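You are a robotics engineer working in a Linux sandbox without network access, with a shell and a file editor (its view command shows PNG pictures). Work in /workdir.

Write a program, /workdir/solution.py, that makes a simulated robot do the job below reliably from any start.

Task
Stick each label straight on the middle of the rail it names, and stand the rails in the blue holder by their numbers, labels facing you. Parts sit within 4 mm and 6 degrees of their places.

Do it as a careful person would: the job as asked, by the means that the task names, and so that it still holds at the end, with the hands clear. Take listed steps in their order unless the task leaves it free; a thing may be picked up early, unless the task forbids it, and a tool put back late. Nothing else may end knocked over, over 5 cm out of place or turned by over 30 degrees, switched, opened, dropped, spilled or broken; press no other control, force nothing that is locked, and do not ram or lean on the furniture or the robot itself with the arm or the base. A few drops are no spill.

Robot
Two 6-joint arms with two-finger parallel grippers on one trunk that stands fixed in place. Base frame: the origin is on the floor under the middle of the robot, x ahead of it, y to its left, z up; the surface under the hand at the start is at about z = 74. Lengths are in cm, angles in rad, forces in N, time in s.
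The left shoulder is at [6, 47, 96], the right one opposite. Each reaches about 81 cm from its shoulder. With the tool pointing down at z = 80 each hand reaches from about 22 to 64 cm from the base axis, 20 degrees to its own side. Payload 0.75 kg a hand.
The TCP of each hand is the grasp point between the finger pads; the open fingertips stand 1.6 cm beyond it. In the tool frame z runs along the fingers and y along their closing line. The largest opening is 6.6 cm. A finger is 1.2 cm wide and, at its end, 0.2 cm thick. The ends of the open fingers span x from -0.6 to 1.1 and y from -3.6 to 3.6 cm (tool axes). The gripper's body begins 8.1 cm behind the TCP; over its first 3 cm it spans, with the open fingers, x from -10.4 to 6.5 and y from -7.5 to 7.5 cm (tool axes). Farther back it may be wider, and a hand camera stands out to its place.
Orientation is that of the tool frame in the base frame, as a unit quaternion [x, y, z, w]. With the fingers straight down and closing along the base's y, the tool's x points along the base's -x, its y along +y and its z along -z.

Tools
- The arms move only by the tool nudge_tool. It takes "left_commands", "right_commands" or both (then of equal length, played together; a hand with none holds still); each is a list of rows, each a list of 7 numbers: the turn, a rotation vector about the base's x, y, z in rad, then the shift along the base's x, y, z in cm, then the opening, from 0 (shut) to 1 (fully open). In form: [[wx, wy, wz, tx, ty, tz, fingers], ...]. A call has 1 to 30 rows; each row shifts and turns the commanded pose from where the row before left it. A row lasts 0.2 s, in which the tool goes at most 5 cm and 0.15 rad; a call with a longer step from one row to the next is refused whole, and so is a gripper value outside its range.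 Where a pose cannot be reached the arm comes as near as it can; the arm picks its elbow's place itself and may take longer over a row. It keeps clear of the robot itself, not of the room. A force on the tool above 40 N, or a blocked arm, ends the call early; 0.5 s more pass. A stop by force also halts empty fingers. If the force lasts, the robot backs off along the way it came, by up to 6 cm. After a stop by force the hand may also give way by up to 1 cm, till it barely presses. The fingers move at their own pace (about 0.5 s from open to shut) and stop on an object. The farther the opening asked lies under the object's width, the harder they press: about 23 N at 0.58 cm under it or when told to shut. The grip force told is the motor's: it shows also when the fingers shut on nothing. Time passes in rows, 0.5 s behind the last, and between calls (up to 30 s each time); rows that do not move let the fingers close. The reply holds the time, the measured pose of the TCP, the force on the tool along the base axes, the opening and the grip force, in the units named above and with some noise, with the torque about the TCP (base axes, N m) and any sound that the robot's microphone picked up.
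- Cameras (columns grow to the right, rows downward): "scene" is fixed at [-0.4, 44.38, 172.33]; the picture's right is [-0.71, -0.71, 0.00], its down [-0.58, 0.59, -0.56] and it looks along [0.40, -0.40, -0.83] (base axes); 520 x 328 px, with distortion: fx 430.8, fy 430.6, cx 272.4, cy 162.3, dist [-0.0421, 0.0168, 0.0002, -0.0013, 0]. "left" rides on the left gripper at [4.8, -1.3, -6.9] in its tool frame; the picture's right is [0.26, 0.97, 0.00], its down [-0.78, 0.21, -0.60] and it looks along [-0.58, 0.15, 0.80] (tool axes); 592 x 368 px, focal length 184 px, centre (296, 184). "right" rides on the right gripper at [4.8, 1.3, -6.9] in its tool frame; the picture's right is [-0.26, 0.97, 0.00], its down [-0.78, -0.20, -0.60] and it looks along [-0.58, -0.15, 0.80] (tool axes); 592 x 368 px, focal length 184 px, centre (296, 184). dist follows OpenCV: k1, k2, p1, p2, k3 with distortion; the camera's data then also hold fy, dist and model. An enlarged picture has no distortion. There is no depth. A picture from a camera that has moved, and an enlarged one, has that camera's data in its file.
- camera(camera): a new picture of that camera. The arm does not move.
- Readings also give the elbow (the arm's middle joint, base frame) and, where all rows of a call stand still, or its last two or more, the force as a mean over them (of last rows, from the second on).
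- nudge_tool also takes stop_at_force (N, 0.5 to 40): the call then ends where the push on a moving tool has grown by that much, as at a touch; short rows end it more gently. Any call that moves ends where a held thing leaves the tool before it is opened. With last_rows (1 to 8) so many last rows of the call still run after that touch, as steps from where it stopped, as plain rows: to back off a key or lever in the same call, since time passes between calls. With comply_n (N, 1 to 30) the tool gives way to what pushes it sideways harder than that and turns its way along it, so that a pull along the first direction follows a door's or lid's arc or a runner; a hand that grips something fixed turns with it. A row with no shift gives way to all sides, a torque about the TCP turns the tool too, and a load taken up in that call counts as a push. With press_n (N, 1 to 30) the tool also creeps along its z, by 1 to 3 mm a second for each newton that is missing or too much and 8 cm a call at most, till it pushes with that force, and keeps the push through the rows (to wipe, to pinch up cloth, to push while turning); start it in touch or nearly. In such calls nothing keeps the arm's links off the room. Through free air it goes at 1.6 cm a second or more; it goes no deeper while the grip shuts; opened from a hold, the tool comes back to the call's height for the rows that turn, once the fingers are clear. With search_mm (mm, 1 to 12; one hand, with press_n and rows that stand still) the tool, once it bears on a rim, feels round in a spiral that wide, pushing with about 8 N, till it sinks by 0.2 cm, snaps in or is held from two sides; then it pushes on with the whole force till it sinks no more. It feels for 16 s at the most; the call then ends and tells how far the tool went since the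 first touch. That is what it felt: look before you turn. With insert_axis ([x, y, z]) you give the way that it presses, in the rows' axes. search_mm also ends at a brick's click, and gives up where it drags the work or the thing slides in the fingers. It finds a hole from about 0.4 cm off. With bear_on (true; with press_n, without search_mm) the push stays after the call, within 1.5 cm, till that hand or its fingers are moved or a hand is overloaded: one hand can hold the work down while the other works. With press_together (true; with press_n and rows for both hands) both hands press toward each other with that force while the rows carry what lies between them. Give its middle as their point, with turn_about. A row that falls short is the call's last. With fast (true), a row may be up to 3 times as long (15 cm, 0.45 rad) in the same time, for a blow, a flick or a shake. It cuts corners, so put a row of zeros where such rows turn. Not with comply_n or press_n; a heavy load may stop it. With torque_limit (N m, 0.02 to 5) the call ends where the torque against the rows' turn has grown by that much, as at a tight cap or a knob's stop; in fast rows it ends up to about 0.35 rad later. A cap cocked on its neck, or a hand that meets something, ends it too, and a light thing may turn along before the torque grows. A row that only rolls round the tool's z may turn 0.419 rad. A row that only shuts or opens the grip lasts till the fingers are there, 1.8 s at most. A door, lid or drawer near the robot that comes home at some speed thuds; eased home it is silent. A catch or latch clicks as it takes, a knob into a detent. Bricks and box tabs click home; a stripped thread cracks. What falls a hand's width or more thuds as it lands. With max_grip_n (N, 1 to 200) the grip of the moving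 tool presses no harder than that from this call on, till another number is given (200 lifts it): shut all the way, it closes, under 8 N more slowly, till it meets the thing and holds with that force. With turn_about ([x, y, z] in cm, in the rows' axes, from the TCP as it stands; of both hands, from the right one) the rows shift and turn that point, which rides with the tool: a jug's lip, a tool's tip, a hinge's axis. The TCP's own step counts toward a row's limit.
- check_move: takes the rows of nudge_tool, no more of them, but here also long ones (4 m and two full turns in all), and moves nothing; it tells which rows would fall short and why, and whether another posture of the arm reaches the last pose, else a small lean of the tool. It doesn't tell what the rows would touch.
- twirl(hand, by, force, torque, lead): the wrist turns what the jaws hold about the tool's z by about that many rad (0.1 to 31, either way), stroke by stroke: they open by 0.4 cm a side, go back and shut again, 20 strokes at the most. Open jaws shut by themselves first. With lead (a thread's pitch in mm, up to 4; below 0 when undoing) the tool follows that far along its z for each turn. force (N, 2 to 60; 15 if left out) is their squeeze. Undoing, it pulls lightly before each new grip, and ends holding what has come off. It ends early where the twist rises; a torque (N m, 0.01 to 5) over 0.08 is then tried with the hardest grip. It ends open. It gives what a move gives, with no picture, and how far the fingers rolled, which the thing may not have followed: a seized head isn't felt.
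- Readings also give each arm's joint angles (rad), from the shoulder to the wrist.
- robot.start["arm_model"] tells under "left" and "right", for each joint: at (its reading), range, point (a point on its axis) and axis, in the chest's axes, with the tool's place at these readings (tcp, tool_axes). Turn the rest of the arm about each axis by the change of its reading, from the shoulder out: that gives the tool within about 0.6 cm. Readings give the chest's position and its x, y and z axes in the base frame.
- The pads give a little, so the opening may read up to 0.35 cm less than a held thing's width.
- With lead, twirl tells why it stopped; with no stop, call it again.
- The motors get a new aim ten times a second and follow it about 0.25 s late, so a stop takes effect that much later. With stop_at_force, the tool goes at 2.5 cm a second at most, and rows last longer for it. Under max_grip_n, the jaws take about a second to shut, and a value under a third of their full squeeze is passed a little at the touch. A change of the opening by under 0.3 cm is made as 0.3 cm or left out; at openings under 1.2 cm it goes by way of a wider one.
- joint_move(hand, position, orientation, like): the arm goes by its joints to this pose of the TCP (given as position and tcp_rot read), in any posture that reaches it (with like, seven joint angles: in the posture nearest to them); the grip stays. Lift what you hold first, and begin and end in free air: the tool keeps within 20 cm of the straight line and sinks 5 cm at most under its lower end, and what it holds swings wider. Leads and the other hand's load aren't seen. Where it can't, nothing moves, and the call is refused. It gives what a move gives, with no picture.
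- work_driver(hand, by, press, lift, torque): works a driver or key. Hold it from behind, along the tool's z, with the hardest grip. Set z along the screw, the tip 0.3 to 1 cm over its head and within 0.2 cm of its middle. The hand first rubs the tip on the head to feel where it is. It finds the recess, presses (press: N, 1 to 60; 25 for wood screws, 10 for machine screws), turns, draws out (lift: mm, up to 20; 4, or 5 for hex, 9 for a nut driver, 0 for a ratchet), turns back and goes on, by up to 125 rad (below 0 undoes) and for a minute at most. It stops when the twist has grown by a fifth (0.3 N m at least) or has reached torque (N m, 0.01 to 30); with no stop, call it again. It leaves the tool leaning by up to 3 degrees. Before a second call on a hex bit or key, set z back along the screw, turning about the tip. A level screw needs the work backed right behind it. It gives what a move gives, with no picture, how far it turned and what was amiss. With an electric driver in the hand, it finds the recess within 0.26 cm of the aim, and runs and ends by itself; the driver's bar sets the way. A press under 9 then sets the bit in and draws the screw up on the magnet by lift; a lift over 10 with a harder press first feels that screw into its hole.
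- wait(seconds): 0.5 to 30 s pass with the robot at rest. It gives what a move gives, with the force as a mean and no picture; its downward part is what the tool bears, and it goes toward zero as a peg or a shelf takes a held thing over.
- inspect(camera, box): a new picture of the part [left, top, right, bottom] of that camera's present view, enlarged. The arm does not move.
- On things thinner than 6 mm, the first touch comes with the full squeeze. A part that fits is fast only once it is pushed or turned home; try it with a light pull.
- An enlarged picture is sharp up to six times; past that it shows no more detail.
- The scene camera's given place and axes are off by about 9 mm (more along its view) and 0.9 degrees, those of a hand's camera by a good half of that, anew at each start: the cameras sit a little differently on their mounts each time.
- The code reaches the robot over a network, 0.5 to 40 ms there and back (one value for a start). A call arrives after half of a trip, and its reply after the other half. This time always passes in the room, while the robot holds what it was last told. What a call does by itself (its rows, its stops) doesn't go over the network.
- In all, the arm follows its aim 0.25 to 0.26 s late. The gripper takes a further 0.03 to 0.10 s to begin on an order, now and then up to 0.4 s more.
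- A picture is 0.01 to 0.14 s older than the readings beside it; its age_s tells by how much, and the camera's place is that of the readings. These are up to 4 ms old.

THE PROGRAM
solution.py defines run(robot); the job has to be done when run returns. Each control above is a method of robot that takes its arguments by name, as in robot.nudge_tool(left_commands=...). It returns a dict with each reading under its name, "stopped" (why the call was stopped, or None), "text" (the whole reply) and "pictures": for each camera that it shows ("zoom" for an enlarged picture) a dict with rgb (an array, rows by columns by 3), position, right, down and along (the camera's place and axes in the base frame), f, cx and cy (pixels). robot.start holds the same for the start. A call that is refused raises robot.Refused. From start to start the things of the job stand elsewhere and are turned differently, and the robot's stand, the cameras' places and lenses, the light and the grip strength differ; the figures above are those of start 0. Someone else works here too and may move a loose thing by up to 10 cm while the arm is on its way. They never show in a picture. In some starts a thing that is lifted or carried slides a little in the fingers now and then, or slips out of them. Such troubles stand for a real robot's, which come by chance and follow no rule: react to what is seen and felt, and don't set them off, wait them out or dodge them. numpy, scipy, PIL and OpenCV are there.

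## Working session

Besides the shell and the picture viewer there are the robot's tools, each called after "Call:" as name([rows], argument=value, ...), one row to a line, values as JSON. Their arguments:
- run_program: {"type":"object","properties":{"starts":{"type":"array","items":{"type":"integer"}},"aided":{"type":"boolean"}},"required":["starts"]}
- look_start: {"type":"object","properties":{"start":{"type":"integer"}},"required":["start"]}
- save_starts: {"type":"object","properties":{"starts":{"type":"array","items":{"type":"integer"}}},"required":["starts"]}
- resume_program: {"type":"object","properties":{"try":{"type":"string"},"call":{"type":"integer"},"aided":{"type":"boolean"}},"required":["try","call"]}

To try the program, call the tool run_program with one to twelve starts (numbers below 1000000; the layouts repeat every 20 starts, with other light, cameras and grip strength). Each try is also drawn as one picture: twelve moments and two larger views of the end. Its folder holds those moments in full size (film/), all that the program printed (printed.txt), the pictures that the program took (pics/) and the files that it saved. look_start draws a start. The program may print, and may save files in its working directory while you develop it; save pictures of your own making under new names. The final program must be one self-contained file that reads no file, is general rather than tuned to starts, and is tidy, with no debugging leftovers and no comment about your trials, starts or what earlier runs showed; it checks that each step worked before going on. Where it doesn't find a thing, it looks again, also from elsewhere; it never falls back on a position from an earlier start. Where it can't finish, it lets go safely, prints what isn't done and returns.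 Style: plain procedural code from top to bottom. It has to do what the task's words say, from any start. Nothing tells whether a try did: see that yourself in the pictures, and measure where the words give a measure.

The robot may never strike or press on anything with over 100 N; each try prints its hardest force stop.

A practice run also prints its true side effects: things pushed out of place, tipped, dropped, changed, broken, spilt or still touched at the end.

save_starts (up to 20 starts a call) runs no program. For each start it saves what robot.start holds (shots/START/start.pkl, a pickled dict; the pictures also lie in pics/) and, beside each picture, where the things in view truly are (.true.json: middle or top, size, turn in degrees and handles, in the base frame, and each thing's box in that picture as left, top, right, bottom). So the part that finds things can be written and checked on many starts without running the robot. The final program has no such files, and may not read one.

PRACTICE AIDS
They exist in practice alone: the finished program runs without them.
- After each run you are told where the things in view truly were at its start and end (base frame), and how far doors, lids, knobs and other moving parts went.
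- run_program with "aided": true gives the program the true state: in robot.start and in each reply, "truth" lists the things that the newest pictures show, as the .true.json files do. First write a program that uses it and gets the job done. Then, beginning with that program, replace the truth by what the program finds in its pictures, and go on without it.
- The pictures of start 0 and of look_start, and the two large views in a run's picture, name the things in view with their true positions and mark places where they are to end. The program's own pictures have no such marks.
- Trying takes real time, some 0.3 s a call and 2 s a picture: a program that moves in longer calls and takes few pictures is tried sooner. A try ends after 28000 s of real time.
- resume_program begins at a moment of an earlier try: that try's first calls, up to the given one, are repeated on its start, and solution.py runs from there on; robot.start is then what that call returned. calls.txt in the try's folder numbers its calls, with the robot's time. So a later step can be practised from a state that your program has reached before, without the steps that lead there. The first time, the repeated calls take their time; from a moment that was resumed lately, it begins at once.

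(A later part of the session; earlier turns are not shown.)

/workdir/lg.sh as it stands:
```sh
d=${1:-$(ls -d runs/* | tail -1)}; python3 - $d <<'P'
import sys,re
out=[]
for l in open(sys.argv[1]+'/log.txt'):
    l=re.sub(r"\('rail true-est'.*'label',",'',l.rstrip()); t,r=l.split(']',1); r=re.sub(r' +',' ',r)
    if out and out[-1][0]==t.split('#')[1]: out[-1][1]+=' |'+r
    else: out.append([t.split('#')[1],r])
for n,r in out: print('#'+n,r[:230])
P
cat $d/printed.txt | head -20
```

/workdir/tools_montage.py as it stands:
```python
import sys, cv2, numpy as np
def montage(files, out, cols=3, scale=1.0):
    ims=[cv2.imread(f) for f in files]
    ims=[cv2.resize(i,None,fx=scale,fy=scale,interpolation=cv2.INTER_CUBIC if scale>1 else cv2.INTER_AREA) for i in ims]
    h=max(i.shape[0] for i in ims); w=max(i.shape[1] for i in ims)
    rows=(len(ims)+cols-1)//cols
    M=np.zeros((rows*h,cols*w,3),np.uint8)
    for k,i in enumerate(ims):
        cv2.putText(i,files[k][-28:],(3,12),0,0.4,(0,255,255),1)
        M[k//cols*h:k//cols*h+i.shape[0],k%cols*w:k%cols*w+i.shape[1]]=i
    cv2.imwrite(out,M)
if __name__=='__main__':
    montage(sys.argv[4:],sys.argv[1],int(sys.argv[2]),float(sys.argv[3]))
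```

```bash
cd /workdir; bash lg.sh runs/041_start64 | cut -c1-200 | head -150
```

```text
#21  [[1.2, 2.4, 0.3, 2.1], [0.2, 3.9, 2.3, 2.1], [1.8, 3.0, 3.5, 0.4], [3.9, 0.3, 3.9, 2.8]] [[-0.8, -1.7, -1.1, 0.1], [0.3, 0.2, -0.4, -2.4], [-2.6, -1.3, -0.7, 0.0], [-0.9, -1.4, -2.5, -0.4]] {'whi
#22  check grey [-0.04 0.03 0. ]
#23  check grey [-0.02 -0.01 0. ] | shut [ 25.13 -13.94 75.84] [-1.0, -1.9, 2.7] gap 5.42 33.2
#24  slip [-0. -1.28 -0.54 -0.01 0.01 -0. ]
#25  slip [-0. -1.29 -0.53 -0.01 0.01 -0. ]
#26  check grey [ 0.02 0.03 -0. ] | short {70: 0} | pick grey 70
#27  check dispenser [-0.02 0.02 -0. ]
#28  check dispenser [-0.02 0. -0. ]
#29  depth 0.24 [-0.1 0.63] | match grey [1.47 1.55] [-0.2 0. ] 0.3
#30  check grey [-0.05 -0.08 0. ]
#31  check grey [ 0.01 -0.03 -0. ]
#32  match grey [0.23 1.07] [-0.3 27.1] 0.96 | tip [ 0.15 -0.36 3.14] [0.2, 1.6, 2.7])
#33  match grey [-0.23 -0.2 ] [ 0.1 29.8] 0.95 | tip [-0.26 -1.53 3.3 ] [-0.3, 0.3, 2.8])
#34  match grey [ 0.03 -0.1 ] [ 0.2 19.4] 0.96 | tip [ 0.01 -1.8 2.83] [-0.0, 0.4, 2.5])
#35  match grey [ 0.02 -0.32] [-0.1 11.8] 0.98 | tip [-0.02 -2.11 2.46] [0.0, 0.0, 2.3])
#36  match grey [0.01 0.22] [0.5 6. ] 0.98 | tip [-0.07 -1.73 2.17] [-0.0, 0.5, 2.2])
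#37  match grey [0.02 0.24] [0.3 4.8] 0.98 | tip [-0.03 -1.68 2.01] [-0.0, 0.5, 2.1])
#38  match grey [0.05 0.26] [-0.2 4.8] 0.98 | tip [-0.04 -1.68 2.1 ] [-0.0, 0.5, 2.2])
#39  match grey [0.03 0.24] [-0.2 4.8] 0.98 | tip [-0.03 -1.76 1.72] [-0.0, 0.5, 2.0])
#40  match grey [0.03 0.25] [-0.1 5. ] 0.98 | tip [-0.03 -1.85 1.42] [-0.01, 0.5, 1.8])
#41  match grey [0.03 0.19] [ 0.1 -0.3] 0.98 | tip [-0.03 -1.86 1.21] [-0.01, 0.5, 1.8])
#42  match grey [0.05 0.16] [0.2 0.2] 0.98 | tip [-0.01 -1.93 1.12] [-0.0, 0.4, 1.7]) | aim [-0.04 -0.06 0. ]
#43  match grey [0.07 0.19] [ 0.2 -0.4] 0.98 | tip [-0.06 -2.48 0.32] [-0.0, 0.1, 1.3])
#44  match grey [0.11 0.16] [ 0.9 -1.3] 0.95 | tip [ 0.1 -2.63 0.14] [-0.0, 0.2, 1.2])
#45  match grey [0.26 0.13] [-0.1 -0.3] 0.95 | tip [ 0.23 -2.82 0.24] [0.0, 0.2, 1.3])
#46  match grey [ 0.09 -0.05] [-0.7 1.6] 0.95 | tip [-0.03 -2.81 0.73] [0.01, 0.3, 1.5])
#47  match grey [0.02 0.08] [0.2 0. ] 0.93 | tip [-0.18 -4.5 2.8 ] [0.0, 0.1, 0.9])
#48  match grey [0.02 0.08] [0.1 0. ] 0.95 | tip [-0.23 -3.21 4.21] [0.0, 0.1, 0.9]) | LABEL grey [0.02 0.08 0. ] | TRUE label on rail [0. 0.1 0.9] 0.0 0 [75.8, 75.9] rail [28.8, -8.3, 74.9] -178.0
#49  check grey [ 0.04 0.15 -0. ]
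#51  check grey [ 0.01 -0.13 -0. ] | shut [ 28.51 -13.67 76.13] [-2.3, -2.0, 0.5] gap 5.42 33.1
#52  slip [-0.03 0.04 0.26 -0.05 -0. -0.01] | end [-22.72 -3.42 15.2 ] [0.0, 9.2, -4.5]
#53  slip [-0.04 0.04 0.25 -0.04 -0. -0.01] | end [-0.73 2.46 0.28] [-3.8, -3.4, 0.4]
#54  slip [-0.05 0.03 0.24 -0.04 -0. -0.01] | end [ 0.07 1.23 -0.16] [0.8, 1.7, 0.3]
#55  slip [-0.05 0.03 0.24 -0.04 -0. -0.01] | end [-0.05 0.69 0.01] [2.7, 3.8, -5.1]
#56  slip [-0.05 0.01 0.29 -0.05 -0. -0.01] | end [ 0.17 -0.96 0.13] [0.1, 0.4, 1.1]
#57  slip [-0.05 0.01 0.32 -0.06 -0. -0.01] | end [ 0.06 -2.37 0.11] [-0.3, 0.3, 2.2]
#58  slip [-0.05 0.02 0.37 -0.07 -0. -0.01] | end [-0.14 -4.01 0.18] [0.8, 0.0, 2.4]
#59  standing [-0.01 -0.17 0.07 -0.02 -0. 0. ] 208 1.0 | carry oak left [ 28. -12.]
#60  check oak [0.01 0.02 0. ]
#61  check oak [-0.02 -0. -0. ] | shut [31.36 18.66 76.11] [-4.0, 2.8, 1.5] gap 5.42 33.1
#62  slip [ 0. 0.02 0.02 -0.01 0. -0. ]
#63  slip [ 0. 0.09 -0.38 -0. 0. 0. ]
#64  check oak [-0.05 -0. 0. ] | short {70: 0} | pick oak 70
#65  check dispenser [-0.05 0.07 0. ]
#66  check dispenser [ 0. 0.03 -0. ]
#67  depth 0.24 [-0.04 0.68] | match oak [0.78 1.35] [10.3 0. ] 0.1
#68  check oak [-0.24 0.03 0. ]
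#69  check oak [ 0. -0.01 0. ]
#70  match oak [-0.16 1.1 ] [ 0.1 24.1] 0.92 | tip [-0.1 -0.43 3.05] [-0.2, 1.6, 2.7])
#71  match oak [0.07 0.04] [-0.6 27.5] 0.91 | tip [ 0.1 -1.37 3.26] [0.1, 0.6, 2.7])
#72  match oak [ 0.11 -0.31] [ 0.1 20.8] 0.92 | tip [ 0.14 -1.87 2.88] [0.1, 0.2, 2.5])
#73  match oak [ 0.01 -0.25] [ 0.2 11.7] 0.97 | tip [ 0.07 -1.98 2.42] [0.0, 0.2, 2.3])
#74  match oak [-0.28 -0.07] [-0.2 9.4] 0.97 | tip [-0.24 -1.91 2.3 ] [-0.3, 0.3, 2.3])
#75  match oak [-0.11 0.38] [-0.3 4.3] 0.97 | tip [-0.06 -1.52 2. ] [-0.2, 0.8, 2.2])
#76  match oak [-0.12 0.37] [-0.3 3.8] 0.96 | tip [-0.07 -1.12 2.69] [-0.2, 0.9, 2.5])
#77  match oak [-0.18 0.32] [-0.5 8.8] 0.69 | tip [-0.12 -0.44 3.12] [-0.19, 1.3, 2.7])
#78  match oak [0.41 0.46] [ 0.3 26.6] 0.92 | tip [ 0.42 -1.02 3.25] [0.31, 1.1, 2.7])
#79  match oak [-0. -0.24] [-0.1 14.5] 0.96 | tip [ 0.02 -2.02 2.62] [-0.1, 0.2, 2.4])
#80  match oak [-0.14 -0.21] [0.1 7.9] 0.97 | tip [-0.03 -2.01 2.19] [-0.3, 0.2, 2.2])
#81  match oak [-0.09 -0.16] [-0.1 4.1] 0.97 | tip [-0.02 -2.17 1.89] [-0.2, 0.1, 2.0])
#82  match oak [-0.1 -0.16] [0.1 4.3] 0.98 | tip [-0.01 -2.16 1.53] [-0.2, 0.2, 1.9])
#83  match oak [-0.1 -0.16] [-0.2 4.4] 0.97 | tip [-0.03 -2.2 1.42] [-0.1, 0.1, 1.8])
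#84  match oak [0.06 0.15] [-0.1 -6.1] 0.95 | tip [-0.04 -2.24 1.13] [-0.1, 0.1, 1.7])
#85  match oak [0. 0.02] [-0.3 -3.1] 0.96 | tip [-0.03 -2.21 1.1 ] [-0.1, 0.1, 1.7]) | aim [-0.01 -0.12 0. ]
#86  match oak [-0.08 -0.14] [-0.6 -0.4] 0.98 | tip [ 0.02 -2.75 0.19] [-0.2, -0.2, 1.2])
#87  match oak [-0.09 -0.19] [-0.9 -0.3] 0.95 | tip [ 0.05 -2.95 0.16] [-0.2, -0.1, 1.2])
#88  match oak [-0.08 -0.19] [-0.8 -0.7] 0.95 | tip [ 0.02 -3.41 0.12] [-0.2, -0.2, 0.9])
#89  match oak [-0.11 -0.22] [-1.2 1.9] 0.93 | tip [ 0.12 -3.55 0.68] [-0.2, -0.2, 0.9])
#90  match oak [-0.1 -0.21] [-0.9 0. ] 0.91 | tip [ 0.09 -4.98 2.96] [-0.1, -0.2, 0.9])
#91  match oak [-0.11 -0.21] [-0.7 0. ] 0.95 | tip [-0.17 -3.48 4.12] [-0.1, -0.2, 0.9]) | LABEL oak [-0.15 -0.21 -0.01] | TRUE label on rail [0.1 0.2 0.9] -180.0 0 [75.8, 75.9] rail [27.4, -11.3, 74.
#92  check oak [ 0.05 0.09 -0. ]
#94  check oak [ 0.05 -0.07 0. ] | shut [ 27.02 -18.04 76.14] [-2.5, -1.1, 0.6] gap 5.42 33.2
#95  slip [ 0.01 -0.19 0.22 -0.11 -0. 0. ] | end [-13.67 -3.76 17.53] [0.2, 8.3, -4.9]
#96  slip [ 0.01 -0.22 0.23 -0.11 -0. 0. ] | end [-0.31 2.31 0.14] [-2.2, -4.5, -0.4]
#97  slip [ 0.01 -0.22 0.23 -0.11 -0. 0. ] | end [ 0.06 1.17 -0.02] [3.0, 3.4, -2.2]
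#98  slip [ 0.01 -0.23 0.23 -0.11 -0. 0. ] | end [ 0.05 0.74 -0.07] [1.5, 1.8, -0.3]
#99  slip [ 0.01 -0.23 0.29 -0.12 -0.01 0. ] | end [-0.11 -0.84 0.11] [-1.1, 1.2, 1.8]
#100  slip [ 0.01 -0.23 0.33 -0.13 -0.01 0. ] | end [ 0.04 -2.31 0.15] [-0.2, 1.2, 1.5]
#101  slip [ 0.01 -0.22 0.47 -0.15 -0.01 0. ] | end [-0.14 -3.97 0.15] [0.1, 0.6, 1.4]
#102  standing [-0.06 -0.13 0.03 -0.01 -0. -0. ] 223 1.0 | carry white left [ 26. -12.]
#103  check white [2.38 0.68 0.01] | SETBACK the white is not where it was | reading None [6.59, 6.32] | truth [[34.0, 22.1, 74.9], -110.0, 0] | carry white left [ 26. -12.]
#104  check white [5.4 1.84 0.01] | SETBACK the white is not where it was | reading None [6.59, 6.32] | truth [[34.0, 22.1, 74.9], -110.0, 0] | carry white left [ 26. -12.]
#105  check white [-0.01 0.2 0. ]
#106  check white [ 0.06 0.01 -0. ] | shut [37.36 20.69 75.82] [0.3, -0.3, 0.3] gap 5.42 32.8
#107  slip [-0.02 -0.14 0.13 -0.01 0. -0.01]
#108  slip [-0.03 -0.16 0.12 -0.01 -0. -0.01]
#109  check white [-0.08 0.09 -0. ] | short {70: 0} | pick white 70
#110  check dispenser [ 0.05 -0.02 0. ]
#111  check dispenser [-0.01 0.01 -0. ]
#112  depth 0.75 [0. 0.62] | match white [1.47 0.61] [-3.6 0. ] 0.2
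#113  check white [-0.2 0.09 0. ]
#114  check white [-0.01 -0.04 0. ]
#115  match white [-0.01 0.59] [-1. 30.9] 0.89 | tip [-0.05 -0.52 3.11] [-0.1, 1.2, 2.8])
#116  match white [ 0.03 -0.28] [-0.9 28.1] 0.9 | tip [ 0.02 -1.49 2.99] [-0.1, 0.3, 2.8])
#117  match white [ 0.01 -0.35] [-0.1 22.8] 0.88 | tip [-0.04 -1.69 2.8 ] [0.0, 0.2, 2.6])
#118  match white [0.1 0.33] [1.1 8.6] 0.94 | tip [ 0.18 -1.36 2.05] [0.1, 0.8, 2.3])
#119  match white [0.15 0.1 ] [0.3 9. ] 0.94 | tip [ 0.11 -1.54 2. ] [0.1, 0.4, 2.3])
#120  match white [-0.06 0.04] [-0. 4.7] 0.94 | tip [-0.13 -1.66 1.81] [-0.2, 0.4, 2.2])
#121  match white [-0.09 -0.04] [-0.5 3.9] 0.94 | tip [-0.11 -1.79 1.39] [-0.2, 0.2, 2.0])
#122  match white [-0.08 0. ] [-0.3 3.7] 0.95 | tip [-0.12 -1.79 1.23] [-0.2, 0.2, 1.9])
#123  match white [-0.06 0.05] [-0.2 3.6] 0.95 | tip [-0.15 -1.83 1.15] [-0.1, 0.3, 1.8])
#124  match white [-0.07 0. ] [-0.6 -0.6] 0.95 | tip [-0.21 -1.88 0.95] [-0.1, 0.3, 1.7]) | aim [-0.21 -0. 0.01]
#125  match white [-0.07 -0.01] [-0.8 -0.6] 0.95 | tip [-0.17 -2.44 0.2 ] [-0.2, -0.1, 1.4])
#126  match white [-0.09 0.48] [-0.2 -1.9] 0.95 | tip [-0.13 -2.7 0.15] [-0.09, 0.4, 0.9])
#127  match white [-0.1 0.47] [-0. -2.6] 0.93 | tip [-0.05 -3.31 0.09] [-0.09, 0.4, 0.9])
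#128  match white [-0.13 0.42] [-0.4 0.1] 0.93 | tip [ 0.05 -3.53 0.76] [-0.09, 0.4, 0.9])
#129  match white [-0.13 0.42] [-0.2 0. ] 0.94 | tip [-0.17 -4.83 2.89] [-0.19, 0.4, 0.9])
#130  match white [-0.15 0.4 ] [0. 0.] 0.95 | tip [-0.24 -2.78 4.07] [-0.19, 0.4, 0.9]) | LABEL white [-0.15 0.4 0. ] | TRUE label on rail [ 0.19 -0.4 0.9 ] -179.0 0 [75.8, 75.9] rail [27.0, -10.7, 74
#131  check white [0.03 0.09 0. ]
#133  check white [ 0.09 -0.07 0. ] | shut [ 26.5 -18.95 76.16] [-1.1, 0.1, 6.0] gap 5.42 33.1
#134  slip [-0.08 -0.09 0.44 -0.05 -0. -0.01] | end [ 1.17 -3.15 17.22] [-0.4, 6.7, -4.5]
#135  slip [-0.1 -0.12 0.45 -0.05 -0.01 -0.01] | end [-0.2 1.75 0.09] [-2.7, -5.9, 0.3]
#136  slip [-0.1 -0.11 0.46 -0.05 -0.01 -0.01] | end [0.09 1.17 0.14] [-0.4, 0.3, -0.5]
#137  slip [-0.12 -2.38 0.58 -0.06 -0.01 -0.01] | end [ 0.08 -1.53 0.17] [0.1, -0.8, -1.9]
#138  slip [-0.12 -2.34 0.56 -0.05 -0.01 -0.01] | end [-0.13 -0.62 -0.06] [-0.6, 1.1, 0.6]
#139  slip [-0.12 -2.35 0.56 -0.05 -0.01 -0.01] | end [-0.11 -2.51 0.16] [0.0, 0.7, 0.5]
#140  slip [-0.12 -2.35 0.57 -0.05 -0.01 -0.01] | end [ 0.03 -4.07 0.18] [0.3, 0.3, 0.7]
#141  standing [ 0.11 -0.18 0.11 -0.01 0.01 -0. ] 163 0.86 | carry walnut left [ 26. -12.]
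#142  check walnut [ 0.01 -0.01 0. ]
#144  check walnut [-0.05 0.03 0. ] | shut [33.83 8.56 75.91] [0.7, -2.1, 0.1] gap 5.42 32.8
#145  slip [ 0.02 -0.23 0.02 -0.01 0. 0.01]
#146  slip [ 0.03 -0.33 -0.02 -0.01 -0. 0.01]
#147  check walnut [0.02 0.09 0. ] | short {75: 0} | pick walnut 75
#148  check dispenser [ 0.03 -0.1 0.01]
#149  check dispenser [ 0.01 -0.01 -0. ]
#150  depth 0.39 [-0.04 0.75] | match walnut [1.47 0.79] [-3.8 0. ] 0.17
#151  check walnut [-0.25 0.01 0. ]
#152  check walnut [ 0.01 -0.01 0. ]
#153  match walnut [0.02 0.67] [-0.3 28.3] 0.96 | tip [ 0.01 -0.72 3.22] [0.01, 1.3, 2.7])
#154  match walnut [-0.02 0.2 ] [-0. 27.1] 0.96 | tip [-0.01 -1.26 3.17] [-0.09, 0.8, 2.7])
#155  match walnut [-0.01 -0.04] [-0.4 20.4] 0.97 | tip [-0.02 -1.63 2.86] [-0.1, 0.5, 2.5])
#156  match walnut [ 0. -0.22] [ 0.2 12.1] 0.99 | tip [ 0.05 -1.98 2.39] [0.0, 0.1, 2.3])
#157  match walnut [ 0.06 -0.09] [0.2 7.4] 0.99 | tip [ 0.12 -1.86 2.15] [0.1, 0.5, 2.1])
#158  match walnut [0.11 0.16] [0.2 4.9] 0.99 | tip [ 0.09 -1.72 1.87] [0.1, 0.5, 2.1])
#159  match walnut [0.11 0.14] [0.2 4.6] 0.99 | tip [ 0.13 -1.65 2.04] [0.1, 0.6, 2.2])
#160  match walnut [0.1 0.14] [0.2 4.7] 0.99 | tip [ 0.08 -1.76 1.95] [0.1, 0.5, 2.1])
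#161  match walnut [0.11 0.15] [0.2 4.5] 0.99 | tip [ 0.13 -1.83 1.42] [0.1, 0.4, 1.8])
#162  match walnut [0.11 0.17] [0.4 4.9] 0.98 | tip [ 0.15 -1.83 1.16] [0.1, 0.4, 1.7])
#163  match walnut [0.28 0.46] [ 0. -5.4] 0.95 | tip [ 0.11 -1.89 1.11] [0.09, 0.4, 1.7])
#164  match walnut [0.12 0.15] [ 0.1 -0.6] 0.98 | tip [ 0.09 -1.85 1.12] [0.09, 0.4, 1.7])
#165  match walnut [0.11 0.14] [-0.3 0. ] 0.99 | tip [ 0.09 -1.88 1.07] [-0.01, 0.4, 1.7]) | aim [-0.03 -0.11 0. ]
#166  match walnut [0.12 0.15] [-0.5 -0.6] 0.98 | tip [ 0.14 -2.46 0.25] [-0.01, 0.2, 1.3])
#167  match walnut [0.12 0.15] [-0.6 -1.3] 0.95 | tip [-0.03 -3.07 0.18] [0.1, 0.1, 1.0])
#168  match walnut [0.1 0.13] [ 0.4 -1.9] 0.97 | tip [-0.11 -3.21 0.09] [-0.0, 0.1, 1.0])
#169  match walnut [0.08 0.12] [-0.6 0.4] 0.92 | tip [ 0.02 -3.42 0.73] [-0.0, 0.1, 0.9])
#170  match walnut [0.12 0.08] [-0.4 0. ] 0.94 | tip [ 0.1 -4.86 2.75] [-0.0, 0.1, 0.9])
#171  match walnut [0.12 0.07] [-0.1 0. ] 0.96 | tip [ 0.15 -3.22 4.13] [-0.0, 0.1, 0.9]) | LABEL walnut [ 0.11 0.07 -0. ] | TRUE label on rail [ 0. -0.1 0.9] 180.0 0 [75.8, 75.9] rail [27.4, -9.2, 74
#172  check walnut [ 0.07 0.08 -0. ]
#174  check walnut [ 0.06 -0.09 -0. ] | shut [ 26.75 -18.91 76.12] [-3.3, -1.8, 2.8] gap 5.42 33.1
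#175  slip [-0.03 -0.09 0.54 -0.05 -0. -0. ] | end [ 7.22 -3.46 17.28] [-0.7, 7.3, -3.9]
```

```bash
cd /workdir; cat > sm3.py <<'E'
import sys,re,glob
for pat in sys.argv[1:]:
  for d in sorted(glob.glob(f'runs/{pat}*')):
    try: L=open(d+'/log.txt').read().split('\n')
    except: print(d,'no log'); continue
    print(d[5:]); stage=None
    for l in L:
        if not l: continue
        t,r=l.split(']',1); r=r.strip(); k=t.split('#')[1]; v=re.findall(r'-?\d+\.?\d*',r)
        if r.startswith('pick'): seq=['#'+k,r[5:]]; stage='pick'; n=0; last=''
        if r.startswith('depth'): seq.append('d'+v[0])
        if r.startswith('match') and stage:
            n+=1; last=f'({v[0]},{v[1]})'
            if stage=='go': seq.append(last)
        if r.startswith('tip') and stage=='pick': tip=v[1:3]
        if r.startswith('aim'): stage='go'; seq+=[f'n{n-1}','tip'+'/'.join(tip),last,'|']
        if r.startswith('LABEL'): print('  ',' '.join(seq[:-1]),'=>',*v); stage=None
        if r.startswith('SETBACK'): print('   #'+k,r)
        if r.startswith('held rail not'): print(f'   #{k} unmeasured')
E
python3 sm3.py 041
```

```text
041_start61
   #26 grey 70 d0.44 n11 tip-2.07/1.17 (0.26,0.21) | (0.16,0.02) (0.14,-0.) (0.18,-0.03) (0.16,-0.09) (0.16,-0.01) => 0.21 -0.01 0.02
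   #61 SETBACK the oak rail is not in the fingers
   #65 SETBACK the right arm was stopped on its way
   #67 SETBACK the oak is not where it was
   #72 white 75 d0.6 n9 tip-1.92/1.03 (0.09,0.1) | (0.11,0.13) (0.09,0.09) (0.09,0.09) (0.08,0.08) (0.09,0.07) => 0.1 0.05 0.01
   #105 SETBACK the right arm was stopped on its way
   #106 walnut 80 d0.65 n10 tip-2.13/0.93 (0.02,-0.23) | (0.02,-0.18) (0.04,-0.16) (0.02,-0.16) (0.21,-0.41) (0.2,-0.39) => 0.04 -0.23 0.
   #142 oak 80 d0.62 n10 tip-2.12/0.99 (-0.07,-0.09) | (-0.09,-0.11) (-0.11,-0.12) (-0.11,-0.16) (-0.13,-0.17) (-0.15,-0.27) => -0.19 -0.28 -0.01
041_start64
   #26 grey 70 d0.24 n11 tip-1.93/1.12 (0.05,0.16) | (0.07,0.19) (0.11,0.16) (0.26,0.13) (0.09,-0.05) (0.02,0.08) => 0.02 0.08 0.
   #64 oak 70 d0.24 n16 tip-2.21/1.1 (0.,0.02) | (-0.08,-0.14) (-0.09,-0.19) (-0.08,-0.19) (-0.11,-0.22) (-0.1,-0.21) => -0.15 -0.21 -0.01
   #103 SETBACK the white is not where it was
   #104 SETBACK the white is not where it was
   #109 white 70 d0.75 n10 tip-1.88/0.95 (-0.07,0.) | (-0.07,-0.01) (-0.09,0.48) (-0.1,0.47) (-0.13,0.42) (-0.13,0.42) => -0.15 0.4 0.
   #147 walnut 75 d0.39 n13 tip-1.88/1.07 (0.11,0.14) | (0.12,0.15) (0.12,0.15) (0.1,0.13) (0.08,0.12) (0.12,0.08) => 0.11 0.07 -0.
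041_start67
   #28 grey 65 d0.32 n9 tip-2.29/1.09 (0.13,-0.31) | (0.14,-0.29) (0.16,-0.25) (0.17,-0.29) (0.41,-0.33) (0.17,-0.34) => 0.16 -0.32 0.
   #63 oak 65 d0.37 n11 tip-2.18/1.1 (0.02,-0.22) | (0.02,-0.24) (0.02,-0.23) (0.01,-0.27) (-0.,-0.27) (0.01,-0.27) => 0.01 -0.28 0.
   #101 SETBACK the left arm can't reach
   #108 SETBACK the left arm can't reach
   #111 SETBACK the left arm can't reach
   #138 SETBACK can't find the walnut
   #165 SETBACK can't find the walnut
   #192 SETBACK can't find the walnut
   #195 SETBACK the left arm can't reach
   #198 SETBACK the left arm can't reach
   #201 SETBACK the left arm can't reach
   #228 SETBACK can't find the walnut
   #255 SETBACK can't find the walnut
   #282 SETBACK can't find the walnut
   #285 SETBACK the left arm can't reach
   #288 SETBACK the left arm can't reach
   #291 SETBACK the left arm can't reach
   #318 SETBACK can't find the walnut
   #345 SETBACK can't find the walnut
   #372 SETBACK can't find the walnut
041_start69
   #47 SETBACK the fingers met something at the label
   #64 SETBACK the grey rail doesn't stand in its pocket
   #88 SETBACK can't find the grey
   #93 oak 65 d0.39 n10 tip-2.17/1.09 (0.01,-0.13) | (-0.,-0.15) (-0.02,-0.14) (-0.04,-0.17) (-0.04,-0.2) (-0.04,-0.26) => -0.1 -0.25 -0.02
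   #131 white 65 d0.72 n12 tip-1.83/1.05 (0.17,-0.08) | (0.19,-0.06) (0.19,-0.03) (0.17,-0.04) (0.18,-0.08) (0.22,0.08) => 0.11 -0.18 -0.02
   #190 SETBACK the fingers met something at the label
```

View /workdir/runs/041_start69/film.png

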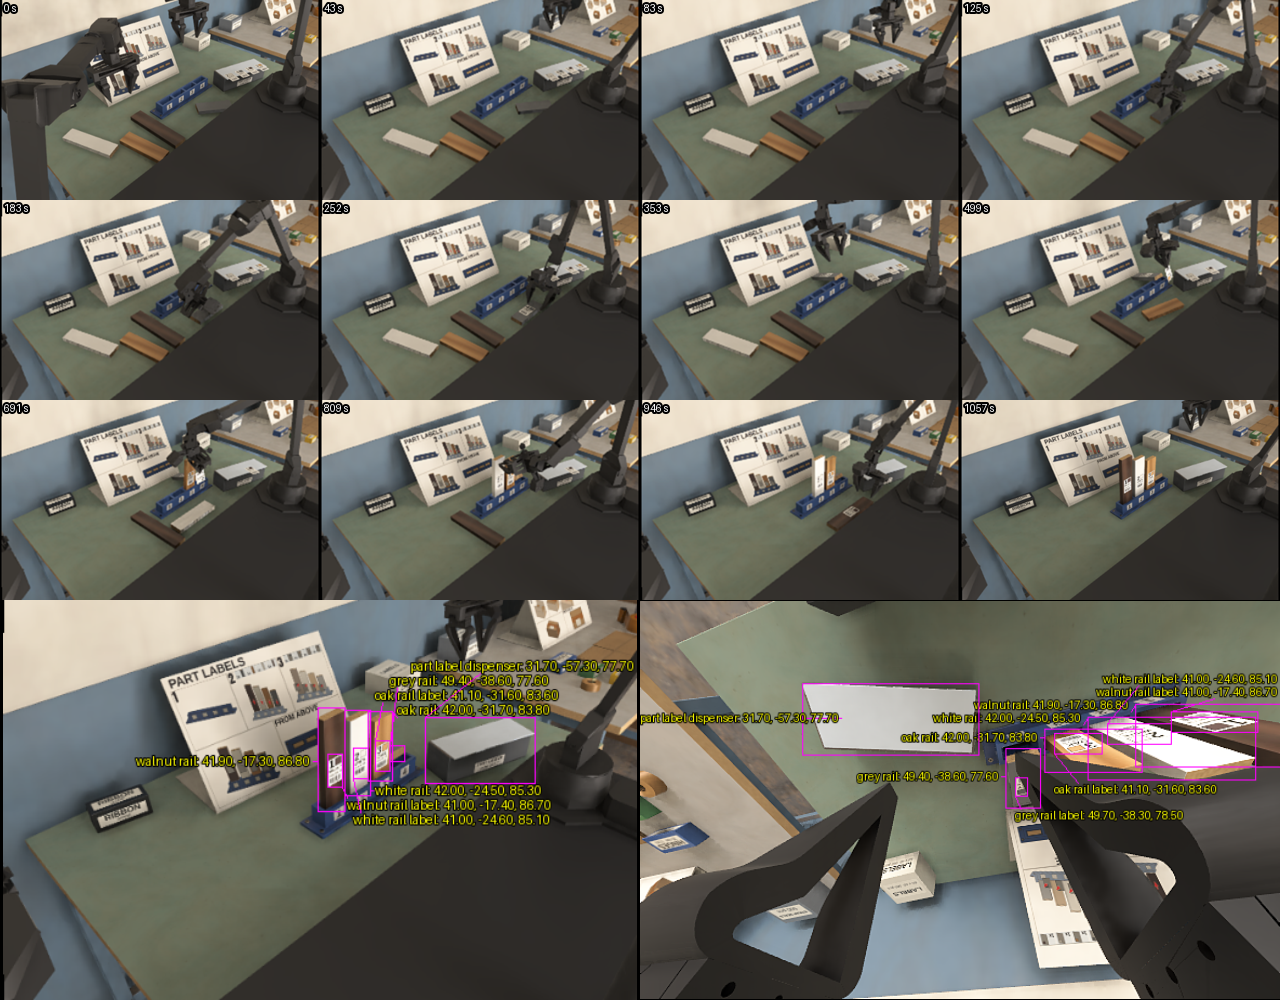

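```bash
cd /workdir; bash lg.sh runs/041_start69 | cut -c1-220 | awk -F'[# ]' '($2>=22 && $2<=66) || ($2>=86 && $2<=93) || ($2>=160)' | head -120; ls runs/041_start69 | grep -v jpg
```

```text
#22  check grey [-0.01 0.15 0. ]
#23  check grey [ 0.03 -0.02 -0. ] | shut [ 27.39 -31.6 76.21] [-1.1, 0.6, 4.2] gap 5.42 33.0
#24  slip [-0. 0.06 -0.1 0.01 0. 0. ]
#25  slip [ 0. 0.05 -0.12 0.01 0. 0.01]
#26  check grey [ 0.03 -0.07 -0. ] | short {70: 0} | pick grey 70
#27  check dispenser [ 0.05 -0.04 -0. ]
#28  check dispenser [-0.03 0.11 0. ]
#29  depth 0.41 [-0.21 0.23] | match grey [1.37 0.88] [-0.9 0. ] 0.23
#30  check grey [ 0.05 -0.21 0. ]
#31  check grey [-0.04 0.17 -0. ]
#32  match grey [0.19 0.95] [ 0.4 31. ] 0.95 | tip [ 0.25 -0.28 3.27] [0.2, 1.5, 2.8])
#33  match grey [-0.07 0.05] [-0.5 29.9] 0.96 | tip [-0.03 -1.17 3.3 ] [-0.0, 0.6, 2.8])
#34  match grey [-0.09 -0.38] [ 0.2 20.9] 0.97 | tip [-0.02 -1.83 2.8 ] [0.0, 0.1, 2.5])
#35  match grey [-0.05 -0.05] [ 0.7 13.9] 0.97 | tip [ 0.03 -1.79 2.6 ] [0.0, 0.4, 2.5])
#36  match grey [-0.04 -0.1 ] [ 0.2 15.4] 0.97 | tip [-0.03 -1.72 2.61] [-0.0, 0.4, 2.5])
#37  match grey [ 0.11 -0.11] [-1. 8.4] 0.97 | tip [ 0.05 -1.9 2.18] [0.1, 0.3, 2.2])
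#38  match grey [-0.16 -0.07] [-0.9 1.9] 0.97 | tip [-0.19 -1.91 1.87] [-0.2, 0.3, 2.0])
#39  match grey [-0.25 -0.11] [-0.6 2. ] 0.97 | tip [-0.25 -2. 1.64] [-0.3, 0.2, 1.9])
#40  match grey [-0.24 -0.14] [-0.5 1.5] 0.97 | tip [-0.19 -2.08 1.28] [-0.3, 0.21, 1.7])
#41  match grey [-0.21 -0.11] [-1. -0.2] 0.97 | tip [-0.26 -2.11 1.2 ] [-0.19, 0.21, 1.7])
#42  match grey [-0.22 -0.09] [-1.3 0.2] 0.97 | tip [-0.22 -2.12 1.07] [-0.2, 0.11, 1.7]) | aim [-0.04 0.01 0. ]
#43  match grey [-0.22 -0.07] [-1.2 -0.7] 0.97 | tip [-0.25 -2.67 0.14] [-0.2, -0.09, 1.2])
#44  match grey [-0.23 -0.07] [-1.1 -0.9] 0.97 | tip [-0.05 -3.17 0.33] [-0.21, -0.19, 0.9])
#45  match grey [-0.25 -0.06] [-0.8 -0.6] 0.96 | tip [-0.06 -3.3 0.31] [-0.21, -0.19, 0.9])
#46  match grey [-0.26 -0.13] [-0.4 0.5] 0.94 | tip [-0.07 -3.66 0.74] [-0.21, -0.19, 0.9])
#47  match grey [ 0.07 -0.15] [-0.5 0. ] 0.91 | tip [ 0.28 -4.75 3.03] [-0.21, -0.19, 0.9]) | SETBACK the fingers met something at the label | reading stopped in row 1 (right hand): the force on the tool passed its limit
#48  check grey [ 0.26 -0.02 0. ]
#50  check grey [0. 0.05 0. ] | shut [ 27.54 -32.33 76.25] [-2.9, 0.5, 3.5] gap 5.42 32.8
#51  slip [-0.04 -0.08 0.12 -0.03 -0.01 -0. ] | end [-18.95 -2.81 15.76] [0.9, 5.1, -4.4]
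#52  slip [-0.05 -0.08 0.1 -0.02 -0. -0. ] | end [-0.54 1.69 0.49] [-4.0, -1.3, 0.0]
#53  slip [-0.05 -0.09 0.1 -0.02 -0. -0. ] | end [-0.07 1.31 -0.17] [1.3, 0.9, 2.1]
#54  slip [-0.05 -0.08 0.1 -0.02 -0.01 -0. ] | end [-0.01 0.76 -0.07] [0.2, -0.3, 1.6]
#55  slip [-0.26 0.27 0.23 -0.02 0.01 -0.02] | end [-0.3 -0.47 -0.02] [1.3, -0.1, 1.6]
#56  slip [-0.33 -0.01 0.08 -0.01 0.01 -0.01] | end [ 0.02 0.93 -0.22] [-0.7, -0.2, -5.0]
#57  slip [-0.33 0.07 0.09 -0.01 0.02 -0.04] | end [-0.2 0.76 0.05] [-4.3, -1.3, 0.0]
#58  slip [-0.31 -0.04 0.3 -0.06 0.01 -0.01] | end [ 0.15 -0.25 -0.07] [1.5, 0.8, 9.2]
#59  slip [-0.3 -0.02 0.23 -0.04 0.01 -0. ] | end [0.07 1.14 0.22] [-3.9, -2.2, 0.0]
#60  slip [-0.23 0.41 0.83 0.15 -0.01 0.06] | end [ 0.42 1.27 -0.37] [-1.5, -0.6, 0.4]
#61  slip [-0. -1.15 2.56 0.05 -0.04 0.06] | end [ 0.06 -1.21 2.23] [2.6, 1.7, 11.0]
#62  slip [ 0.03 -1.01 4.15 -0.06 -0.06 0.08] | end [ 0.18 -1.98 2.12] [6.4, 1.4, 14.7]
#63  slip [-0.02 -1.73 5.99 -0.18 -0.1 0.07] | end [-0.02 -4.38 2.47] [7.8, 3.2, 18.6]
#64  standing [ 0.01 -0.03 -0.25 0.01 0.03 -0.02] 117 0.51 | SETBACK the grey rail doesn't stand in its pocket | reading None [6.6, 6.32] | truth [[49.4, -38.6, 77.6], -88.0, 21]
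#65  standing [-0.34 -0.02 -0.05 -0.03 0. -0.01] 69 0.29
#66  standing [ 0.32 0.19 -0.15 0. -0. -0.01] 26 0.11
#86  standing [0. 0. 0. 0. 0. 0.] 0 0.0
#87  standing [ 0.03 -0. 0.25 0.03 -0. -0. ] 27 0.31
#88  standing [0. 0. 0. 0. 0. 0.] 0 0.0 | SETBACK can't find the grey | reading None [6.6, 6.6] | truth [[49.4, -38.6, 77.6], -88.0, 21] | carry oak right [ 30. -27.]
#89  check oak [-0.02 0.06 -0. ]
#90  check oak [ 0. -0.04 -0. ] | shut [30.89 4.43 76.21] [-4.4, -8.2, -0.5] gap 5.42 33.2
#91  slip [-0. 0.02 -0.15 0.01 -0. 0. ]
#92  slip [ 0.01 0.16 -0.76 -0. -0. 0. ]
#93  check oak [-0.01 -0.2 -0. ] | short {65: 0} | pick oak 65
#160  slip [-0.05 -0.11 0.23 -0.02 -0. -0.01] | end [-0.07 1.19 0.03] [2.0, 2.1, -1.2]
#161  slip [-0.05 -0.11 0.23 -0.02 -0. -0.01] | end [ 0.16 0.65 -0.01] [-1.6, -0.8, -3.4]
#162  slip [-0.05 -0.1 0.22 -0.02 -0. -0.01] | end [ 0.02 -0.95 -0.01] [0.5, 0.9, 1.2]
#163  slip [-0.05 -0.1 0.21 -0.02 0. -0.01] | end [ 0.07 -2.32 -0.01] [0.5, 0.8, 1.4]
#164  slip [-0.05 -0.11 0.19 -0.02 0. -0.01] | end [ 0.06 -3.91 -0.06] [0.7, 0.8, 1.7]
#165  standing [ 0.13 -0.14 0.27 -0.01 0. -0. ] 165 0.87 | carry walnut right [ 26. -27.]
#166  check walnut [0. 0.05 0. ]
#167  check walnut [-0.03 -0.04 0. ] | shut [35.05 -5.47 76.02] [-0.6, -2.0, -0.2] gap 5.42 33.3
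#168  slip [-0. -0.18 0.03 0.01 -0. 0. ]
#169  slip [ 0.02 -0.04 -1.16 0. -0. -0. ]
#170  check walnut [ 0.04 -0.05 0. ] | short {65: 0} | pick walnut 65
#171  check dispenser [-0.06 -0.07 -0. ]
#172  check dispenser [ 0.03 0.05 -0. ]
#173  depth 0.86 [-0.37 -0.03] | match walnut [1.43 1.34] [13.6 0. ] 0.26
#174  check walnut [-0.02 0.07 -0. ]
#175  check walnut [-0.02 -0. 0. ]
#176  match walnut [0.21 0.48] [-0.8 37.9] 0.93 | tip [ 0.03 -0.23 3.2 ] [0.2, 1.2, 2.9])
#177  match walnut [ 0.18 -0.1 ] [ 0.5 29.3] 0.96 | tip [ 0.03 -1.15 2.98] [0.1, 0.4, 2.8])
#178  match walnut [-0.14 -0.42] [ 0.7 19. ] 0.98 | tip [-0.28 -1.76 2.45] [-0.3, -0.0, 2.5])
#179  match walnut [-0.09 -0.03] [-0.4 16.3] 0.98 | tip [-0.31 -1.41 2.36] [-0.2, 0.4, 2.5])
#180  match walnut [-0.04 -0.01] [-0.5 16. ] 0.98 | tip [-0.24 -1.35 2.34] [-0.2, 0.4, 2.5])
#181  match walnut [ 0.02 -0.04] [-0.1 10.4] 0.98 | tip [-0.1 -1.45 1.91] [-0.1, 0.3, 2.3])
#182  match walnut [ 0.09 -0. ] [0.2 3.9] 0.97 | tip [-0.1 -1.59 1.63] [-0.0, 0.3, 2.1])
#183  match walnut [ 0.1 -0.04] [-0.1 3.9] 0.98 | tip [-0.07 -1.68 1.28] [-0.0, 0.3, 2.0])
#184  match walnut [ 0.08 -0.08] [-0.1 4.1] 0.98 | tip [ 0. -1.74 1. ] [-0.0, 0.3, 1.8])
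#185  match walnut [ 0.1 -0.02] [-0. 3.9] 0.97 | tip [-0.04 -1.74 0.81] [-0.0, 0.3, 1.7]) | aim [-0.09 0.39 0.01]
#186  match walnut [0.11 0. ] [-0.3 2.8] 0.98 | tip [-0.04 -2.37 0.19] [0.0, 0.0, 1.4])
#187  match walnut [0.08 0.05] [-0.1 2.6] 0.98 | tip [-0.09 -2.7 0.2 ] [0.0, 0.0, 1.3])
#188  match walnut [0.13 0.1 ] [0.4 0.5] 0.96 | tip [-0.2 -3.08 0.43] [0.0, 0.0, 1.1])
#189  match walnut [0.14 0.03] [-1.8 2.6] 0.94 | tip [-0.08 -3.2 0.79] [0.0, 0.0, 0.9])
#190  match walnut [ 0.17 -0.05] [-0.9 0. ] 0.92 | tip [-0.11 -4.58 2.98] [-0.0, -0.1, 0.9]) | SETBACK the fingers met something at the label | reading stopped in row 1 (right hand): the force on the tool passed its limi
#191  check walnut [ 0.06 0.36 -0.01]
#192  check walnut [-0.11 0.07 -0.01] | shut [ 26.06 -36.88 76.4 ] [0.0, -0.7, -0.2] gap 5.42 32.9
#193  slip [ 0. -0.11 -0.03 -0.02 -0.02 0. ] | end [-1.84 -3.11 16.45] [-1.0, -7.2, -1.6]
#194  slip [ 0. -0.51 0.04 -0.03 -0.02 0. ] | end [-0.07 1.27 0.6 ] [-3.6, -5.5, -0.4]
#195  slip [ 0. -0.53 0.05 -0.03 -0.02 -0. ] | end [ 0.04 1.16 -0.12] [2.3, 4.0, 0.6]
#196  slip [-0. -0.54 0.05 -0.03 -0.02 -0. ] | end [ 0.18 0.66 -0.03] [1.8, 4.2, -2.1]
#197  slip [-0.01 -0.55 0.1 -0.03 -0.01 -0. ] | end [ 0.04 -0.83 -0.02] [0.1, 1.6, 0.7]
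#198  slip [-0.01 -0.56 0.14 -0.04 -0.01 -0. ] | end [-0.18 -2.26 -0.02] [0.8, 0.0, 1.2]
#199  slip [-0.01 -0.56 0.18 -0.04 -0.01 -0. ] | end [-0. -4.01 0.12] [0.8, 1.3, 1.2]
#200  standing [ 0.11 -0.21 0.23 -0.01 0. -0. ] 244 0.96
#201  standing [-0.28 0.07 -0.07 -0.02 0. 0.03] 84 0.36
#202  standing [-0.59 -0.05 -0.22 -0.05 -0.01 0.01] 54 0.26
#203  standing [ 0.02 0.06 -0.29 0.03 -0. -0. ] 28 0.14
#204  standing [ 0. 0. 0. 0. -0. 0.] 0 0.0
#205  standing [-0.12 0.01 -0.65 0. 0.03 -0.05] 94 0.45
#206  standing [-0.33 0.1 -1.11 0. 0.01 0. ] 70 0.34
#207  standing [-0.01 0.1 -0.18 -0. 0.02 -0.03] 70 0.55
#208  standing [ 0.06 0. 0.26 0.05 -0. -0. ] 127 0.54
#209  standing [-0. 0. 0. -0. -0. -0.] 0 0.0
#210  standing [ 0.05 0.13 -0.48 0. -0. -0.01] 22 0.4
#211  standing [ 0.3 0.1 -0.26 -0.02 0.01 -0.02] 88 0.43
#212  standing [ 0. 0. 0. -0. -0. 0.] 0 0.0
#213  standing [ 0.21 0.12 -0.05 -0.03 -0. -0.01] 31 0.15
#214  standing [ 0. 0. 0. -0. 0. -0.] 0 0.0
#215  standing [-0.03 -0.03 -0.6 0. 0.09 0. ] 125 0.7
Setback: the fingers met something at the label
Setback: the grey rail doesn't stand in its pocket
Setback: can't find the grey
Setback: the fingers met something at the label
calls.txt
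film
film.png
log.txt
m1.png
m2.png
m3.png
m4.png
notes.txt
pics
printed.txt
solution.py
state.pkl
views.pkl
```

```bash
cd /workdir; d=runs/041_start69; python3 tools_montage.py v/m1.png 3 1 $d/05[2-9].jpg $d/06[0-3].jpg; grep -E "^0(5[0-9]|6[0-4]) " $d/notes.txt | tr '\n' ';'
```

```text
050 grey NO 190 0.73;050 grey NO 159 0.61;050 holder ok 462 0.96;050 oak NO 0 0.00;050 walnut ok 158 1.00;050 white ok 82 0.98;050 dispenser ok 116 0.89;051 slip NO 159 0.70;051 slip ok 160 0.70;051 holder ok 422 0.97;052 slip NO 164 0.73;052 slip ok 164 0.73;052 holder ok 170 0.98;053 slip NO 156 0.69;053 slip ok 156 0.69;053 holder ok 179 0.97;054 slip NO 157 0.69;054 slip ok 157 0.69;054 holder ok 172 0.97;055 slip NO 137 0.67;055 slip ok 153 0.75;055 holder ok 154 0.98;056 slip NO 172 0.75;056 slip ok 169 0.74;056 holder ok 171 0.99;057 slip NO 174 0.77;057 slip ok 173 0.77;057 holder ok 165 0.98;058 slip NO 141 0.68;058 slip ok 151 0.73;058 holder ok 162 0.96;059 slip NO 171 0.75;059 slip ok 173 0.76;059 holder ok 154 0.99;060 slip NO 165 0.72;060 slip ok 181 0.82;060 holder ok 136 0.87;061 slip NO 134 0.66;061 slip ok 188 0.86;061 holder NO 6 0.43;062 slip NO 107 0.54;062 slip ok 164 0.83;062 holder NO 11 0.73;063 slip NO 90 0.53;063 slip ok 141 0.79;063 holder NO 46 0.82;064 standing NO 117 0.51;
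```

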